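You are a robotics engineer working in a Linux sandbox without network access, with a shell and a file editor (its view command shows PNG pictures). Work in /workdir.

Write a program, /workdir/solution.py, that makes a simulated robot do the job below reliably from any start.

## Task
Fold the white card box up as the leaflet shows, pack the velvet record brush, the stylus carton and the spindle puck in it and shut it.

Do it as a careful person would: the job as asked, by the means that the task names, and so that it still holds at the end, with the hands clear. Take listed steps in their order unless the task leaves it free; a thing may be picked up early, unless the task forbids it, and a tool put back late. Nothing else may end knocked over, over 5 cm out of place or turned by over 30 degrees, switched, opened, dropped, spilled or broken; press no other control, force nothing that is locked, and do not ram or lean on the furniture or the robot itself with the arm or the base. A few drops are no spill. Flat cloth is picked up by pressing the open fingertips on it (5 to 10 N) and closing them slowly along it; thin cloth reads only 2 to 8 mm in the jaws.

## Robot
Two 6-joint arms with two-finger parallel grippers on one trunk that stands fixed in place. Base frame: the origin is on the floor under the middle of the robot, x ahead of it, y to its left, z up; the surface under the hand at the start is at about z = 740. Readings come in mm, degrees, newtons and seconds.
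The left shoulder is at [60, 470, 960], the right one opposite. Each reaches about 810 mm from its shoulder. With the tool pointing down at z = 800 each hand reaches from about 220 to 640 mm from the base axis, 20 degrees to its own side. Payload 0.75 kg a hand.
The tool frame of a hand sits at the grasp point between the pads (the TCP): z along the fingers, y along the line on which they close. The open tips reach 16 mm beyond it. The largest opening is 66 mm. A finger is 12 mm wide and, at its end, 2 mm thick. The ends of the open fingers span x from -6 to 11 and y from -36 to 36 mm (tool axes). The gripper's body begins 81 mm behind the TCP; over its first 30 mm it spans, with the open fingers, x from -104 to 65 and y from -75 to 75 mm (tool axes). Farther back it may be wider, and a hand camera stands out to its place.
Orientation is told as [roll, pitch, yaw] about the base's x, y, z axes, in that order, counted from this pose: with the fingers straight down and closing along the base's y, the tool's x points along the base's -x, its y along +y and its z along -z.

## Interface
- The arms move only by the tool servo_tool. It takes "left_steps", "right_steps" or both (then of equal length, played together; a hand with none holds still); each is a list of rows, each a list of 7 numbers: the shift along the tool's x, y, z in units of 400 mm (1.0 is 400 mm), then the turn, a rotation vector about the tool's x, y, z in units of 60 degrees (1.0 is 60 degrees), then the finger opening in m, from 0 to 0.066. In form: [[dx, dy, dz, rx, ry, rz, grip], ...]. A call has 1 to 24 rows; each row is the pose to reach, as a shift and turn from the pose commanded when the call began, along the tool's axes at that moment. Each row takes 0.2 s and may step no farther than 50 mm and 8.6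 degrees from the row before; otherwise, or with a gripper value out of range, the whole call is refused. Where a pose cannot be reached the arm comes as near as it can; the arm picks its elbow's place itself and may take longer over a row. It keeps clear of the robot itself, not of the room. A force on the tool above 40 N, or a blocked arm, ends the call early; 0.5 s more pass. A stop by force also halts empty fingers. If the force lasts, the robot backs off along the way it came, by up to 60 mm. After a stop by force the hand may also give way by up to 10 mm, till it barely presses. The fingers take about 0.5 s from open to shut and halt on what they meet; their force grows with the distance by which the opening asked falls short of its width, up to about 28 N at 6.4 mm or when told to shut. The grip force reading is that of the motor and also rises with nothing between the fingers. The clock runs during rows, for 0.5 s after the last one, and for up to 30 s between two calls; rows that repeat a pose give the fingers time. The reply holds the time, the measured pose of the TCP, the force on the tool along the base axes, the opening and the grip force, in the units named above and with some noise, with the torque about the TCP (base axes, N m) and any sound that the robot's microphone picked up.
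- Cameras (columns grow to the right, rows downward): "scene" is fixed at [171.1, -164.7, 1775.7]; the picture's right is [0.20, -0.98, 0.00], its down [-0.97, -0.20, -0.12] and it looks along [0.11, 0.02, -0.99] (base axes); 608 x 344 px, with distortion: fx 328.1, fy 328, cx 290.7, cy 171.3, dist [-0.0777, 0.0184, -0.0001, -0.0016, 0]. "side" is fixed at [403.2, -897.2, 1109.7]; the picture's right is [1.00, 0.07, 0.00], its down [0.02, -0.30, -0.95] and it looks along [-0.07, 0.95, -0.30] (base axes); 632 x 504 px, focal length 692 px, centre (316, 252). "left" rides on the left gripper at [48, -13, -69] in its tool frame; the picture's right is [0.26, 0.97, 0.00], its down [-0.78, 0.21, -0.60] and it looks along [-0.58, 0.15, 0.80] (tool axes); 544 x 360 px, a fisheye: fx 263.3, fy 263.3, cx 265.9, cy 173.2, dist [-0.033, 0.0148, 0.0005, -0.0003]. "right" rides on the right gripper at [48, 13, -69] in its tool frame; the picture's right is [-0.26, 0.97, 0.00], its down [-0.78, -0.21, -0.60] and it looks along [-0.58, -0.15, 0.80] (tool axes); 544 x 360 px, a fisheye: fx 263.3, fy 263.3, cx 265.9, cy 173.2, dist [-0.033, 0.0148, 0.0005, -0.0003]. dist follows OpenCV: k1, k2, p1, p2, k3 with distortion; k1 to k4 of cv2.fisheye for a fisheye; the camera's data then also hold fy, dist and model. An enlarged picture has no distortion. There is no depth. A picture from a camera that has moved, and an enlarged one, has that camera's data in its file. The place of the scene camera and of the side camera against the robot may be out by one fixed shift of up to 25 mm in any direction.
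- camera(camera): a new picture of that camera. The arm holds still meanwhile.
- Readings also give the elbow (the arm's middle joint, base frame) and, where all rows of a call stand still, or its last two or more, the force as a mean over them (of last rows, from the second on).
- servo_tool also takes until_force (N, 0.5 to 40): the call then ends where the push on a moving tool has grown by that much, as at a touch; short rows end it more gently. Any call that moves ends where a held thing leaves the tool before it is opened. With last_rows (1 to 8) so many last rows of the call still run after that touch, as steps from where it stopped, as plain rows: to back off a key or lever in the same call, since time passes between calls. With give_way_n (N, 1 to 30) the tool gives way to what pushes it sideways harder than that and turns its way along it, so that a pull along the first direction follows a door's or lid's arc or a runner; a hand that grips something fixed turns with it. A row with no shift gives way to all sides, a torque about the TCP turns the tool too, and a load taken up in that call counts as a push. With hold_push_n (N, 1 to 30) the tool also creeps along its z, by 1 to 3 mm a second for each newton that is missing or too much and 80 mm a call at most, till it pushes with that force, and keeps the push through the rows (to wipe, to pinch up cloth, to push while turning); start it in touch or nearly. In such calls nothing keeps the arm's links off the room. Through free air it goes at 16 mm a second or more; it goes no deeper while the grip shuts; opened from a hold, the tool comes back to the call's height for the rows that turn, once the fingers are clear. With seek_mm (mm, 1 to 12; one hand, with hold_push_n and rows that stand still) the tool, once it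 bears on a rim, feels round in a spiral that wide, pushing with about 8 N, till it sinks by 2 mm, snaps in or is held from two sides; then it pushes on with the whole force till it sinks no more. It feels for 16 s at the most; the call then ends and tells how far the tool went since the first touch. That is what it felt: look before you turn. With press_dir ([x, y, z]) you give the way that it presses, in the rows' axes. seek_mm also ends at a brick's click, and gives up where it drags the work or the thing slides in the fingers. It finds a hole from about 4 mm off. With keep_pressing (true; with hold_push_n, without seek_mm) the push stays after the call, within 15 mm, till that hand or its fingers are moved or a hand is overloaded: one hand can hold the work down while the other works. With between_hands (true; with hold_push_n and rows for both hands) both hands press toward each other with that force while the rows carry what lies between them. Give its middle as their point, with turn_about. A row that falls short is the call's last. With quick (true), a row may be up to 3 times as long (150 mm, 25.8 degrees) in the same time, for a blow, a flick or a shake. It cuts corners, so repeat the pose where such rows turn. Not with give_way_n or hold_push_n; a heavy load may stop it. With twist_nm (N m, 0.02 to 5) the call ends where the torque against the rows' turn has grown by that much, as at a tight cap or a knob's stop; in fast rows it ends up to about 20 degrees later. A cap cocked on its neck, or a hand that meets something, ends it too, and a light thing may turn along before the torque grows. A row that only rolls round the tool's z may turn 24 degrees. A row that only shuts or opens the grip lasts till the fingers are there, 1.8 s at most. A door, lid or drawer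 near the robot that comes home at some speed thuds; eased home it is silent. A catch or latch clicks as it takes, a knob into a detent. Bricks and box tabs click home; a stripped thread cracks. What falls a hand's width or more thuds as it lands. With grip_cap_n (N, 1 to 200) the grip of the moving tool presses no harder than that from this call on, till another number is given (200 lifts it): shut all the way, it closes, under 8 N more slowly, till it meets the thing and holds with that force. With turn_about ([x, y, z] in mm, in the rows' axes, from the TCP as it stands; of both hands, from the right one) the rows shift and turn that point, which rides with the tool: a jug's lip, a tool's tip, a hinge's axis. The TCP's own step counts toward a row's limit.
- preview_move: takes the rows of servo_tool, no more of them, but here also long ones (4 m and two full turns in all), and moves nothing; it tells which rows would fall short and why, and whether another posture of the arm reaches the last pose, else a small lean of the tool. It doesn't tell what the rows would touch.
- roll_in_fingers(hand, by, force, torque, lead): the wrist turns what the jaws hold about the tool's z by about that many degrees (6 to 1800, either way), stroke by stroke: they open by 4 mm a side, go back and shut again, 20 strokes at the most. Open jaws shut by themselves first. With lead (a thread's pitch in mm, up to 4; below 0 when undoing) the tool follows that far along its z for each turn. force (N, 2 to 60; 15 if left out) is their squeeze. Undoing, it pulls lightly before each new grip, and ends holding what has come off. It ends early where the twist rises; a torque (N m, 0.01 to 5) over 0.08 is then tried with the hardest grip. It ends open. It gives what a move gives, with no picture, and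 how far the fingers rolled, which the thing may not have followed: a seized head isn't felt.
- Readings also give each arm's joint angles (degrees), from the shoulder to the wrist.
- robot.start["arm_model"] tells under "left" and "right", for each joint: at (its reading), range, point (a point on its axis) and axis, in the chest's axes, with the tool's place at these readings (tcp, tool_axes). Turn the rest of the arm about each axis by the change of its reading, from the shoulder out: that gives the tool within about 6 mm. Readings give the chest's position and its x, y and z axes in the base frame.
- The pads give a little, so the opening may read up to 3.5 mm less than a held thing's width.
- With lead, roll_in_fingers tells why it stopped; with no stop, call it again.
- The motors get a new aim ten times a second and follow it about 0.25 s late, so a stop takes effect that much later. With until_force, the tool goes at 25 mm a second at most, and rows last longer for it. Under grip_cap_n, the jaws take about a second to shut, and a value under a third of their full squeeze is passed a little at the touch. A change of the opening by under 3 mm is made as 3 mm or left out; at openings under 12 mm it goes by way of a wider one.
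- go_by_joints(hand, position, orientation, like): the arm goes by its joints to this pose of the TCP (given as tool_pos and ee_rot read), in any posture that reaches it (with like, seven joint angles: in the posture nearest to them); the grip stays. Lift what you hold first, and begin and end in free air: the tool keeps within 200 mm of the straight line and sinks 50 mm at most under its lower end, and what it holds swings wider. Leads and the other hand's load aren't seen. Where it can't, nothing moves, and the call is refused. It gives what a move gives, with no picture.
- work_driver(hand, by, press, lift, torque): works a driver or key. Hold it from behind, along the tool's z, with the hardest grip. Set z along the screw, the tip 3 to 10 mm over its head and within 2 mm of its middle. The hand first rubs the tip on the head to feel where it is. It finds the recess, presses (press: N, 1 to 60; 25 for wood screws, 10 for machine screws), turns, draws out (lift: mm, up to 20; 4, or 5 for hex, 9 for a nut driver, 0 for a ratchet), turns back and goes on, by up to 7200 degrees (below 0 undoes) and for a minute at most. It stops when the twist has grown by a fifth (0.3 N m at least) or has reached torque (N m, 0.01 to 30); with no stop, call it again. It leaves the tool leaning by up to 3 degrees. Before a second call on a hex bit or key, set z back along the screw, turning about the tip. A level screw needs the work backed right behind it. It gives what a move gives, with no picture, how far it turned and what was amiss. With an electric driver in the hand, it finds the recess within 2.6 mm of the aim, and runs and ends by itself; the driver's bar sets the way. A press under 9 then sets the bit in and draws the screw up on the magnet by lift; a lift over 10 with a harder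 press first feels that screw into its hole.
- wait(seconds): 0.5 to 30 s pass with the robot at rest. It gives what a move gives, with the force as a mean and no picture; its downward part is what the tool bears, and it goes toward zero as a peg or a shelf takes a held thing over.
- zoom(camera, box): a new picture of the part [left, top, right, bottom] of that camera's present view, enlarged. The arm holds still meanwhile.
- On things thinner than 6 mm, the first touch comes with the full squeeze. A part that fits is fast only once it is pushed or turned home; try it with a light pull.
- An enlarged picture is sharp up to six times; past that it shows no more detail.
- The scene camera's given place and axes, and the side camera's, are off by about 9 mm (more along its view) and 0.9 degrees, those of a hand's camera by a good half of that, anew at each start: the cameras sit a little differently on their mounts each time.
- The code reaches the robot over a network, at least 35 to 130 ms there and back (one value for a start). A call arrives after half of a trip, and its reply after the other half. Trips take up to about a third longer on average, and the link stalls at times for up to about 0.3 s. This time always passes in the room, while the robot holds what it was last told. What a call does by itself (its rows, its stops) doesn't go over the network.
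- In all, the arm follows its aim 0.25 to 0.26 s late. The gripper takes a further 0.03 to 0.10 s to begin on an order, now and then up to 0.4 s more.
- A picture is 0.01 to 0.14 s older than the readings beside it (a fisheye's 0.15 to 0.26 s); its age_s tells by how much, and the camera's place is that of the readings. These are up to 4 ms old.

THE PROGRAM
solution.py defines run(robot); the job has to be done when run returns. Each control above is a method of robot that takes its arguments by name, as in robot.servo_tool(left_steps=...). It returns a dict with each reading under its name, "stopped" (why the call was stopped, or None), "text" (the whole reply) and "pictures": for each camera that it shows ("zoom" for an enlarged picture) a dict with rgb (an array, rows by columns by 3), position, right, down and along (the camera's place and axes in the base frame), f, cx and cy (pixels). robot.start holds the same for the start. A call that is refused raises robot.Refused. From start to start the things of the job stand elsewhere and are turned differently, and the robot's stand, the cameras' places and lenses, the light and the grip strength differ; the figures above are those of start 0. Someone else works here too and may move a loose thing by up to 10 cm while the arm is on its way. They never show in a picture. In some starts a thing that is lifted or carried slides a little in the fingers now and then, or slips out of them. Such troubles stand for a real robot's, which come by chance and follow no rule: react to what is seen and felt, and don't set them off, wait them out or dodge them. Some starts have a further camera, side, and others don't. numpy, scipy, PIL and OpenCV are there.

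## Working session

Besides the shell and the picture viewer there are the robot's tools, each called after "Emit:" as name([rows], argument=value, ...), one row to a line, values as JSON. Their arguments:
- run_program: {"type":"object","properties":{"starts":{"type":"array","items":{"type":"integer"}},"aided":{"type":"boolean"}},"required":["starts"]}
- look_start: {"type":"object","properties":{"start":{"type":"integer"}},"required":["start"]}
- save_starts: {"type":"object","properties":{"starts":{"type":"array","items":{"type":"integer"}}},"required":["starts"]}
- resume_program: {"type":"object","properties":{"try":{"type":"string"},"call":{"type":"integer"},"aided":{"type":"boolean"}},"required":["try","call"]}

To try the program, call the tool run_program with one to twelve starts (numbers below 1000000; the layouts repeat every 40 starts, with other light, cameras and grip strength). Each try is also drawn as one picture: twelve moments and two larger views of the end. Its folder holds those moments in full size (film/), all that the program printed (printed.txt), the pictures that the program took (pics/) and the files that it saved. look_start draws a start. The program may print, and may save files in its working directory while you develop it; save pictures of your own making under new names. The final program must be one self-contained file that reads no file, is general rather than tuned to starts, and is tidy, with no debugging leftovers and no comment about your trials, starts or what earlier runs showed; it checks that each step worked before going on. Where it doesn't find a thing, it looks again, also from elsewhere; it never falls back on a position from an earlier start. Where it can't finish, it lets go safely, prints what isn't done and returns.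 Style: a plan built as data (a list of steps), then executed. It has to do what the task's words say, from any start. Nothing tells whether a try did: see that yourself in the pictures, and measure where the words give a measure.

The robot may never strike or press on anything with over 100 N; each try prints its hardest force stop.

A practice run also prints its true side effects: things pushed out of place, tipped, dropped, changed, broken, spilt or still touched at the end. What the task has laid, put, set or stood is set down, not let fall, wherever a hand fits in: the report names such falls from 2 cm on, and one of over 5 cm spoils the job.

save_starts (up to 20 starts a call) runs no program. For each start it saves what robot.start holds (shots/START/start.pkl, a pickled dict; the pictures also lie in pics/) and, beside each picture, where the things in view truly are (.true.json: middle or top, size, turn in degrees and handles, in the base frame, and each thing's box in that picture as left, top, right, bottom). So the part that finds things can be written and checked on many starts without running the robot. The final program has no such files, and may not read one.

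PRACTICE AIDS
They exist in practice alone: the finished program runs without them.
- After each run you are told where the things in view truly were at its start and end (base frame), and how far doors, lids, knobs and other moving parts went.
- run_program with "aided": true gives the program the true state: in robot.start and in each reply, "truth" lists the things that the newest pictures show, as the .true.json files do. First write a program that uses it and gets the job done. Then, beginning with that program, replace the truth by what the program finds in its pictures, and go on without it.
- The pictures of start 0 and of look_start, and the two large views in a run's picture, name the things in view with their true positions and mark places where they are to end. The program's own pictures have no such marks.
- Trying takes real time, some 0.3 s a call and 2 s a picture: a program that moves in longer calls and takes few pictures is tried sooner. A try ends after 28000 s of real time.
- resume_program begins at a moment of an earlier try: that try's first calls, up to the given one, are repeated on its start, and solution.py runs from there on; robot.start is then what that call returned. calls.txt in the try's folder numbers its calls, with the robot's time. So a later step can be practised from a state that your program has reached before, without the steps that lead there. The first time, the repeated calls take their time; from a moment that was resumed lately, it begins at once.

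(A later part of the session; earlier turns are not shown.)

Emit:
resume_program(try="064_start7", call=509, aided=true)

```text
start 7: the program ran to its end; ended at 1107 s after 6 calls; force stops 0; side effects: care box front is still touched; care box roll is still touched; care box inner is still touched; care box lid is still touched; picture: runs/065_start7/film.png
truly, at the start (base frame, mm): white card box middle [316.0, 110.0, 741.0], turned 12.0 degrees; velvet record brush middle [561.0, -133.0, 750.0], turned -33.0 degrees; white card box inside top [315.0, 112.0, 743.0], turned 12.0 degrees; stylus carton middle [337.0, -185.0, 749.0], turned -73.0 degrees; spindle puck middle [408.0, -345.0, 748.0], turned -13.0 degrees; white card box right side middle [427.0, 133.0, 741.0], turned to -0.0 degrees (shut 90.0, open 0.0); white card box front wall middle [338.0, 4.0, 741.0], turned to -0.0 degrees (shut 90.0, open 0.0); white card box back wall middle [294.0, 216.0, 741.0], turned to -0.0 degrees (shut 90.0, open 0.0); white card box left side middle [205.0, 87.0, 741.0], turned to 0.0 degrees (shut 90.0, open 0.0); white card box wall top middle [344.0, -25.0, 741.0], turned to -0.0 degrees (shut 90.0, open 0.0); white card box right front ear middle [448.0, 28.0, 741.0], turned to -0.0 degrees (shut 90.0, open 0.0); white card box inner wall middle [350.0, -54.0, 741.0], turned to -0.0 degrees (shut 90.0, open 0.0); white card box right back ear middle [405.0, 238.0, 741.0], turned to 0.0 degrees (shut 90.0, open 0.0); white card box left front ear middle [227.0, -18.0, 741.0], turned to -0.0 degrees (shut 90.0, open 0.0); white card box left back ear middle [183.0, 193.0, 741.0], turned to 0.0 degrees (shut 90.0, open 0.0); white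 card box lid middle [273.0, 317.0, 741.0], turned to 0.0 degrees (shut 90.0, open 0.0)
truly, at the end (base frame, mm): white card box middle [403.0, -7.0, 744.0], turned 0.0 degrees; velvet record brush middle [563.0, -222.0, 750.0], turned 45.0 degrees; white card box inside top [403.0, -5.0, 746.0], turned 0.0 degrees; stylus carton middle [295.0, -265.0, 749.0], turned -90.0 degrees; spindle puck middle [408.0, -345.0, 748.0], turned -13.0 degrees; white card box wall top middle [403.0, -87.0, 795.0], turned to 81.3 degrees (shut 90.0, open 0.0); white card box lid middle [403.0, 96.0, 843.0], turned to 83.9 degrees (shut 90.0, open 0.0); white card box front wall middle [403.0, -90.0, 768.0], turned to 89.6 degrees (shut 90.0, open 0.0); white card box inner wall middle [403.0, -82.0, 770.0], turned to 97.8 degrees (shut 90.0, open 0.0); white card box lid flap middle [403.0, 49.0, 920.0], turned to 56.6 degrees (shut 90.0, open 0.0); white card box right lid wing middle [486.0, 76.0, 839.0], turned to 88.9 degrees (shut 90.0, open 0.0); white card box left lid wing middle [321.0, 76.0, 839.0], turned to 88.7 degrees (shut 90.0, open 0.0); white card box back wall middle [403.0, 99.0, 759.0], turned to 23.9 degrees (shut 90.0, open 0.0); white card box right back ear middle [461.0, 69.0, 774.0], turned to 93.2 degrees (shut 90.0, open 0.0); white card box left back ear middle [346.0, 69.0, 774.0], turned to 93.1 degrees (shut 90.0, open 0.0); white card box right side middle [490.0, -8.0, 771.0], turned to 90.1 degrees (shut 90.0, open 0.0)
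truly, parts that move: white card box right side turns from 90 (shut) to 0 (open) degrees: -0 at the start, -0 to 90.1 on the way, 90.1 at the end; white card box front wall turns from 90 (shut) to 0 (open) degrees: -0 at the start, -0 to 90.5 on the way, 89.6 at the end; white card box back wall turns from 90 (shut) to 0 (open) degrees: -0 at the start, -1.2 to 24.6 on the way, 23.9 at the end; white card box left side turns from 90 (shut) to 0 (open) degrees: 0 at the start, 0 to 89.8 on the way, 89.8 at the end; white card box wall top turns from 90 (shut) to 0 (open) degrees: -0 at the start, -0 to 81.3 on the way, 81.3 at the end; white card box right front ear turns from 90 (shut) to 0 (open) degrees: -0 at the start, -0 to -0 on the way, -0 at the end; white card box inner wall turns from 90 (shut) to 0 (open) degrees: -0 at the start, -0 to 99.2 on the way, 97.8 at the end; white card box right back ear turns from 90 (shut) to 0 (open) degrees: 0 at the start, 0 to 93.2 on the way, 93.2 at the end
```

```bash
cd /workdir && ls runs/065_start7/pics | head -50 && wc -l src/*.py
```

```text
565_scene.json
565_scene.png
566_zoom.json
566_zoom.png
567_side.json
567_side.png
568_zoom.json
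568_zoom.png
569_left.json
569_left.png
570_right.json
570_right.png
    89 src/a_head.py
   384 src/b_arm.py
   144 src/c_box.py
   257 src/d_eye.py
   125 src/e_room.py
   289 src/f_job.py
   151 src/g_items.py
   172 src/h_station.py
   328 src/i_fold.py
   206 src/j_lid.py
    60 src/k_plan.py
  2205 total
```

```bash
cd /workdir && cat src/a_head.py src/b_arm.py
```

```text
"""Folds the white card box, packs the brush, the carton and the puck into it and shuts it.

Lengths are in mm, angles in degrees and forces in newtons. The box frame has its origin on the table
under the middle of the box's floor, x toward the right side wall and y toward the lid.
"""
import re
from contextlib import suppress
from copy import deepcopy
from dataclasses import dataclass, replace
from functools import cached_property
from itertools import product

import cv2
import numpy as np
from scipy.linalg import block_diag
from scipy.spatial.transform import Rotation

HANDS = ("left", "right")
TABLE = 740.0
X, Y, Z = np.eye(3)


class Trouble(Exception):
    """A step that could not be done."""


# ---------------------------------------------------------------- geometry

def unit(v):
    v = np.asarray(v, float)
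    return v / (np.linalg.norm(v, axis=-1, keepdims=True) + 1e-12)


def cosd(a):
    return np.cos(np.radians(a))


def sind(a):
    return np.sin(np.radians(a))


def wrap(a, period=360.0):
    return (a + period / 2) % period - period / 2


def Rx(a):
    c, s = cosd(a), sind(a)
    return np.array([[1, 0, 0], [0, c, -s], [0, s, c]])


def Ry(a):
    c, s = cosd(a), sind(a)
    return np.array([[c, 0, s], [0, 1, 0], [-s, 0, c]])


def Rz(a):
    c, s = cosd(a), sind(a)
    return np.array([[c, -s, 0], [s, c, 0], [0, 0, 1]])


def turn(vector):
    """Rotation matrix of a rotation vector in degrees."""
    return cv2.Rodrigues(np.radians(np.asarray(vector, float)))[0]


def turn_of(R):
    """Rotation vector, in degrees, of a rotation matrix."""
    return np.degrees(Rotation.from_matrix(R).as_rotvec())


@dataclass
class Frame:
    origin: np.ndarray
    axes: np.ndarray

    def __call__(self, *point):
        """Base coordinates of a point, or of an array of points, given in this frame."""
        return np.asarray(point[0] if len(point) == 1 else point, float) @ self.axes.T + self.origin

    def local(self, point):
        return (np.asarray(point, float) - self.origin) @ self.axes

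    def child(self, origin, axes):
        return Frame(self(origin), self.axes @ axes)


def on_table(x, y, yaw):
    return Frame(np.array([x, y, TABLE]), Rz(yaw))


# ---------------------------------------------------------------- the arms

SHOULDER = {"left": np.array([60.0, 470, 960]), "right": np.array([60.0, -470, 960])}
JOINT_SIGN = {"left": np.array([-1.0, 1, 1, -1, 1, -1]), "right": np.ones(6)}
UPPER_ARM, FOREARM, WRIST, ELBOW_BEND = 305.9, 300.0, 199.7, 11.2
JOINT_RANGE = np.array([[-175, 175], [-104, 70], [2, 178], [-175, 175], [-105, 126], [-175, 175.0]])
STIFFNESS = np.array([2.6, 4, 6, 2.7, 2.4, 2])      # N m per degree
DOWN = np.diag([-1.0, 1, -1])                       # the tool at roll, pitch and yaw zero
FLANGE = Ry(90)
TIP = np.array([3.5, 0, 17])                        # middle of the fingers' ends, tool frame
TIP_HALF_WIDTH = 5.0
WIDE = 66.0
REACH = 598.0                                       # of the wrist from the shoulder
MOST_LEAN = 75.5                                    # of the upper arm
PLATE_FRONT, PLATE_BOTTOM, PLATE_TOP = 180.0, 783.0, 833.0      # the plate that carries the arms
HAND_BODY = np.array([(x, side * y, z) for side in (1, -1) for x, y, z in
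                      [(20, 75, -81), (-20, 75, -81), (-104, 30, -81), (-125, 30, -130), (68, 30, -62)]], float)


def chain(hand, q):
    """Tool position, tool axes, and a point and the axis of each joint."""
    q = np.asarray(q, float) * JOINT_SIGN[hand]
    shoulder = SHOULDER[hand]
    upper = Rz(q[0]) @ Ry(q[1] + ELBOW_BEND)
    elbow = shoulder + upper[:, 2] * UPPER_ARM
    fore = upper @ Ry(q[2] - ELBOW_BEND - 90)
    wrist = elbow + fore[:, 0] * FOREARM
    rolled = fore @ Rx(q[3])
    bent = rolled @ Ry(q[4])
    R = bent @ Rx(q[5]) @ FLANGE
    points = np.array([shoulder, shoulder, elbow, wrist, wrist, wrist])
    axes = np.array([Z, upper[:, 1], upper[:, 1], fore[:, 0], rolled[:, 1], bent[:, 0]])
    return wrist + R[:, 2] * WRIST, R, points, axes * JOINT_SIGN[hand][:, None]


def forward(hand, q):
    return Frame(*chain(hand, q)[:2])


def arm_lean(w):
    """How far the upper arm leans forward when the wrist lies at w from the shoulder."""
    d = np.linalg.norm(w, axis=-1)
    return np.degrees(np.arccos(w[..., 2] / d)
                      - np.arccos(np.minimum((UPPER_ARM ** 2 + d * d - FOREARM ** 2) / (2 * UPPER_ARM * d), 1)))


def inverse(hand, position, R, flipped=False):
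    """Joint angles, elbow up, that bring the tool to this pose, or None."""
    w = position - R[:, 2] * WRIST - SHOULDER[hand]
    d = np.linalg.norm(w)
    if not 60 < d < UPPER_ARM + FOREARM - 1:
        return None
    waist, lean = np.degrees(np.arctan2(w[1], w[0])), arm_lean(w)
    bend = 180 - np.degrees(np.arccos((UPPER_ARM ** 2 + FOREARM ** 2 - d * d) / (2 * UPPER_ARM * FOREARM)))
    M = (Rz(waist) @ Ry(lean + bend - 90)).T @ R @ FLANGE.T
    s = -1 if flipped else 1
    wrist = np.degrees([np.arctan2(s * M[1, 0], -s * M[2, 0]), s * np.arccos(np.clip(M[0, 0], -1, 1)),
                        np.arctan2(s * M[0, 1], s * M[0, 2])])
    return np.r_[waist, lean - ELBOW_BEND, bend + ELBOW_BEND, wrist] * JOINT_SIGN[hand]


def joint_torques(hand, q, point, force):
    """Torques (N m) with which the joints exert a force at a point."""
    _, _, points, axes = chain(hand, q)
    return np.cross(axes, point - points) @ force / 1000


def own_weight(hand, q):
    """Torques (N m) that the arm's weight puts on its joints."""
    _, R, points, axes = chain(hand, q)
    shoulder, elbow, wrist = points[1:4]
    torques = np.zeros(6)
    for at, mass, joints in (((shoulder + elbow) / 2, 0.8, 2), ((elbow + wrist) / 2, 0.7, 3),
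                             (wrist + R[:, 2] * 80, 0.9, 6)):
        torques[:joints] -= 9.81e-3 * mass * np.cross(axes, at - points)[:joints, 2]
    return torques


class Slack:
    """How far each soft joint trails its command, by friction and by sag; learnt from free moves."""

    def __init__(self):
        self.terms = np.array([[0.16, 0, 0, 0], [0.55, 0.095, -0.19, 0], [0.25, 0.08, -0.13, 0],
                               [0.2, 0.1, -0.3, 0], [0.26, 0.1, -0.35, 0], [0.18, 0, 0, 0]])
        spread = np.array([[0.04, 0, 0, 0.03], [0.1, 0.015, 0.02, 0.1], [0.07, 0.015, 0.08, 0.15],
                           [0.03, 0.05, 0.1, 0.03], [0.04, 0.05, 0.1, 0.04], [0.03, 0, 0, 0.02]])
        self.doubt = [np.diag(row ** 2) for row in spread]

    @staticmethod
    def causes(way, weight, load):
        return np.c_[way, way * abs(load), weight, np.ones(6)]

    def __call__(self, way, weight, load):
        return (self.terms * self.causes(way, weight, load)).sum(1)

    def learn(self, joints, way, weight, trail):
        causes = self.causes(way, weight, weight)
        for j in joints:
            gain = self.doubt[j] @ causes[j] / (causes[j] @ self.doubt[j] @ causes[j] + 0.2 ** 2)
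            self.terms[j] += gain * np.clip(trail[j] - self.terms[j] @ causes[j], -0.8, 0.8)
            self.doubt[j] -= np.outer(gain, causes[j] @ self.doubt[j])


@dataclass
class Aim:
    """Where a hand is to be.

    point is where the end of one finger (finger: +1 or -1 along the tool's y) or the middle between
    them (0) is to lie, corner which of its corners (+1 or -1 along the tool's x; 0: its middle).
    span is the distance between the fingers, grip the opening asked for, push the force to exert.
    """
    point: np.ndarray
    axes: np.ndarray
    span: float = 0.0
    finger: float = 0.0
    corner: float = 0.0
    grip: float = None
    push: tuple = (0.0, 0.0, 0.0)

    @property
    def offset(self):
        return TIP + [self.corner * TIP_HALF_WIDTH, self.finger * self.span / 2, 0]

    @property
    def tool(self):
        return Frame(self.point - self.axes @ self.offset, self.axes)

    @property
    def wrist(self):
        return self.tool(0, 0, -WRIST)

    @property
    def opening(self):
        return self.span if self.grip is None else self.grip

    @property
    def hull(self):
        """The outermost points of the hand."""
        tips = [TIP + [0, side * (self.span / 2 + 1.3), 0] for side in (1, -1)]
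        return self.tool(np.vstack([tips, HAND_BODY]))

    def gap(self, points):
        """How far the nearest of some points lies outside the hand."""
        x, y, z = self.tool.local(points).T
        y, back = abs(y), TIP[2] - z
        fingers = [-back, back - 98, self.span / 2 - y, 0.9 * (y - self.span / 2 - 1.3 - 0.45 * back),
                   x - np.minimum(8.5 + 0.31 * back, 28), np.maximum(-1.5 - 0.58 * back, -38) - x]
        rail = [98 - back, y - 75, abs(x) - 30]
        block = [98 - back, y - 45, x - 65, -125 - x]
        camera = [72 - back, y - 35, abs(x - 50) - 22]
        return min(np.max(part, axis=0).min(initial=999) for part in (fingers, rail, block, camera))

    def moved(self, shift, **changes):
        return replace(self, point=self.point + shift, **changes)

    def seen_as(self, other):
        """The same pose, told by the point of the hand that the other aim uses."""
        same = replace(self, finger=other.finger, corner=other.corner)
        return replace(same, point=self.tool(same.offset))

    def toward(self, other, t):
        start = self.seen_as(other)

        def mix(a, b):
            return np.asarray(a) * (1 - t) + np.asarray(b) * t

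        return replace(other, point=mix(start.point, other.point), span=mix(self.span, other.span),
                       axes=self.axes @ turn(turn_of(self.axes.T @ other.axes) * t),
                       grip=mix(self.opening, other.opening), push=mix(self.push, other.push))


class Arm:
    """One arm: its readings, its calibration and what it was last told."""

    def __init__(self, hand, reply):
        self.hand = hand
        self.offsets = np.zeros(6)      # true joint angles less the readings
        self.mount = np.zeros(6)        # shift and turn of the hand's camera from its nominal place
        self.slack = Slack()
        self.bias = np.zeros(6)         # what the slack misses at this place
        self.way = np.zeros(6)          # the way each joint last moved
        self.lead = np.zeros(6)         # how far the command runs ahead to exert a push
        self.adrift = True              # whether the commanded pose is known only roughly
        self.read(reply)
        self.aim, self.goal, self.sent = self.now(), self.q, self.q

    def read(self, reply):
        hand = self.hand
        coarse = np.array(reply[hand + "_joint angles"], float)[[0, 1, 3, 4, 5, 6]]
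        R = Rotation.from_euler("xyz", reply[hand + "_ee_rot"], degrees=True).as_matrix() @ DOWN
        fine = inverse(hand, np.array(reply[hand + "_tool_pos"], float), R, coarse[4] < 0)
        self.q = coarse if fine is None or abs(fine - coarse).max() > 2 else fine
        self.force = np.array(reply[hand + "_wrist_force"], float)
        self.opening = reply[hand + "_opening"]
        self.squeeze = reply[hand + "_finger_force"]

    def halted(self):
        """Take it that the robot has told the arm to stay where it is."""
        weight = own_weight(self.hand, self.q)
        self.sent, self.adrift = self.q + 0.7 * self.slack(np.zeros(6), weight, weight), True

    def rebase(self):
        """Take the measured pose as the aim."""
        self.goal = self.q.copy()
        self.lead, self.way, self.bias = np.zeros((3, 6))
        self.aim = replace(self.now(), grip=self.aim.opening)

    @property
    def tool(self):
        return forward(self.hand, self.q + self.offsets)

    def now(self, like=None):
        """The measured pose as an aim."""
        aim = Aim(self.tool(TIP), self.tool.axes, self.opening)
        return aim if like is None else aim.seen_as(like)

    def solve(self, aim):
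        """Joint readings at which the hand is at the aim, or None."""
        q = inverse(self.hand, aim.tool.origin, aim.axes)
        if q is None:
            return None
        q = q - self.offsets
        return q if ((q > JOINT_RANGE[:, 0] + 4) & (q < JOINT_RANGE[:, 1] - 4)).all() else None

    def command(self, q, aim):
        """Joint angles to ask for so that the soft joints come to rest at q and exert the aim's push."""
        effort = joint_torques(self.hand, q + self.offsets, aim.point, np.asarray(aim.push))
        lead, weight = effort / STIFFNESS, own_weight(self.hand, q)
        self.way = np.clip(self.way + (q + lead - self.goal - self.lead) / 0.12, -1, 1)
        self.goal, self.lead, self.aim = q, lead, aim
        return q + lead + self.slack(self.way, weight, weight - effort) - self.bias

    def adopt(self):
        """Take the place where the hand has come to rest as its aim, and leave the command as it is."""
        self.aim = replace(self.now(self.aim), span=self.aim.span, grip=self.aim.grip, push=self.aim.push)
        self.bias += self.q - self.goal
        self.goal = self.q.copy()

    def line(self, aims, step, swing, start=None):
        """Straight stretches through the aims, as (joint angles, aim) for each row."""
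        path, last = [], start or self.aim
        for aim in aims:
            n = max(np.linalg.norm(aim.point - last.seen_as(aim).point) / step,
                    np.linalg.norm(turn_of(last.axes.T @ aim.axes)) / swing,
                    np.linalg.norm(np.subtract(aim.push, last.push)) / 6, abs(aim.span - last.span) / 14, 1)
            n = int(np.ceil(n - 1e-6))
            path += [last.toward(aim, i / n) for i in range(1, n)] + [aim]
            last = aim
        path = [(self.solve(aim), aim) for aim in path]
        if any(q is None for q, _ in path):
            raise Trouble(f"the {self.hand} hand does not reach {aims[-1].point.round()}")
        return path

    def sweep(self, start, aim):
        """Like line(), but straight in the joints' angles."""
        first, last = self.solve(start), self.solve(aim)
        if first is None or last is None:
            raise Trouble(f"the {self.hand} hand does not reach {aim.point.round()}")
        n = int(np.ceil(max(abs(last - first) @ [1 / 4.5, 1 / 4.5, 1 / 7.5, 1 / 14, 1 / 14, 1 / 14], 1)))
        return [(first + (last - first) * i / n, aim) for i in range(1, n + 1)]

    def lifted(self, aim, height):
        """The aim raised to at least this height, and drawn in as far as the arm's reach asks."""
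        aim = aim.moved(Z * max(height - aim.point[2], 0), push=np.zeros(3))
        wrist = aim.wrist - SHOULDER[self.hand]
        return aim.moved(-unit(wrist) * max(np.linalg.norm(wrist) - REACH - 2, 0))

    def rows(self, path):
        """Commanded joint angles and openings for a path, in steps that a row may take."""
        out, last = [], self.sent
        for q, aim in path:
            q = self.command(q, aim)
            a, b = forward(self.hand, last), forward(self.hand, q)
            n = int(max(np.linalg.norm(b.origin - a.origin) / 42,
                        np.linalg.norm(turn_of(a.axes.T @ b.axes)) / 7.5)) + 1
            out += [(last + (q - last) * i / n, aim.opening) for i in range(1, n + 1)]
            last = q
        return out

    def steps(self, rows):
        """Rows as servo_tool takes them: shifts and turns from the pose last commanded."""
        start, steps = forward(self.hand, self.sent), []
        for self.sent, opening in rows:
            tool = forward(self.hand, self.sent)
            steps.append([*start.local(tool.origin) / 400, *turn_of(start.axes.T @ tool.axes) / 60,
                          np.clip(opening, 0, WIDE) / 1000])
        return np.array(steps).tolist()


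class Arms:
    """Moves the two arms along aims."""

    def __init__(self, robot):
        self.robot = robot
        self.arm = {hand: Arm(hand, robot.start) for hand in HANDS}
        self.heard = ""

    def __getitem__(self, hand):
        return self.arm[hand]

    def take(self, reply):
        self.heard += str(reply.get("heard", ""))
        for arm in self.arm.values():
            arm.read(reply)

    def wait(self, seconds):
        self.take(self.robot.wait(seconds=seconds))

    def anchor(self, hand):
        """Command an absolute pose close by, from which the relative rows can be reckoned."""
        arm = self.arm[hand]
        tool = forward(hand, arm.q)
        position = tool.origin + 4 * unit(SHOULDER[hand] - tool.origin)
        angles = Rotation.from_matrix(tool.axes @ DOWN).as_euler("xyz", degrees=True)
        self.take(self.robot.go_by_joints(hand=hand, position=position.tolist(), orientation=angles.tolist()))
        arm.rebase()
        arm.sent = inverse(hand, position, tool.axes, arm.q[4] < 0)
        arm.adrift = False

    def play(self, paths, rest=1, carrying=False, **options):
        """Run the hands' paths, stretched to the same length, and rest for some rows at their ends.

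        The robot halts both hands when card slips from between the fingers; unless they carry something, they go on.
        """
        count = max(map(len, paths.values()))
        rows = {hand: self.arm[hand].rows([path[i * len(path) // count] for i in range(count)] + path[-1:] * rest)
                for hand, path in paths.items()}
        count, first, halts = max(map(len, rows.values())), 0, 0
        while first < count:
            last = min(first + 24, count)
            steps = {hand + "_steps": self.arm[hand].steps([own[min(i, len(own) - 1)] for i in range(first, last)])
                     for hand, own in rows.items()}
            reply = self.robot.servo_tool(**steps, **options)
            self.take(reply)
            fault = reply["stopped"] or next((key for key in reply if "out of reach" in key), None)
            if not fault:
                first, options = last, {}
                continue
            slip = re.search(r"row (\d+).*left the tool", fault)
            halts += 1
            for hand, arm in self.arm.items():
                if any(arm.aim.push):
                    rows.setdefault(hand, [(arm.sent, arm.aim.opening)])
                arm.halted()
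            if carrying or not slip or halts > 3:
                for arm in self.arm.values():
                    arm.rebase()
                raise Trouble(fault)
            first, options = max(first + int(slip[1]) - 2, 0), {}

    def move(self, hand, *aims, step=25.0, swing=6.0, **options):
        self.play({hand: self.arm[hand].line(aims, step, swing)}, **options)

    def move_both(self, aims, step, **options):
        """Straight moves of the hands, each through its own aims, that begin and end together."""
        self.play({hand: self.arm[hand].line(own, step, 3.0) for hand, own in aims.items()}, **options)

    def stay(self, hand, rows=2, **options):
        arm = self.arm[hand]
        self.play({hand: [(arm.goal, arm.aim)]}, rows - 1, **options)

    def fly(self, hand, path):
        """A long move through free air, from which the joints' slack is learnt."""
        arm = self.arm[hand]
        arm.bias[:] = 0
        before = path[-2][0] if len(path) > 1 else arm.goal
        self.play({hand: path}, 2)
        if not arm.adrift:
            moving = np.flatnonzero(abs(arm.goal - before) > 0.12)
            arm.slack.learn(moving, arm.way, own_weight(hand, arm.q), arm.sent - arm.q)

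    def settle(self, hand):
        """Nudge the joints if the hand has come to rest well off its aim."""
        arm = self.arm[hand]
        for _ in range(2):
            if np.linalg.norm((arm.tool(TIP) - arm.aim.tool(TIP)) * [1, 1, 0.7]) < 2.5:
                return
            error = arm.goal - arm.q
            off = abs(error) > [0.06, 0.06, 0.08, 0.15, 0.15, 0.3]
            arm.bias -= np.where(off, error, 0) * np.where(np.sign(error) != np.sign(arm.way), 0.5, 0.8)
            arm.way = np.where(off, np.sign(error), arm.way)
            self.stay(hand)
```

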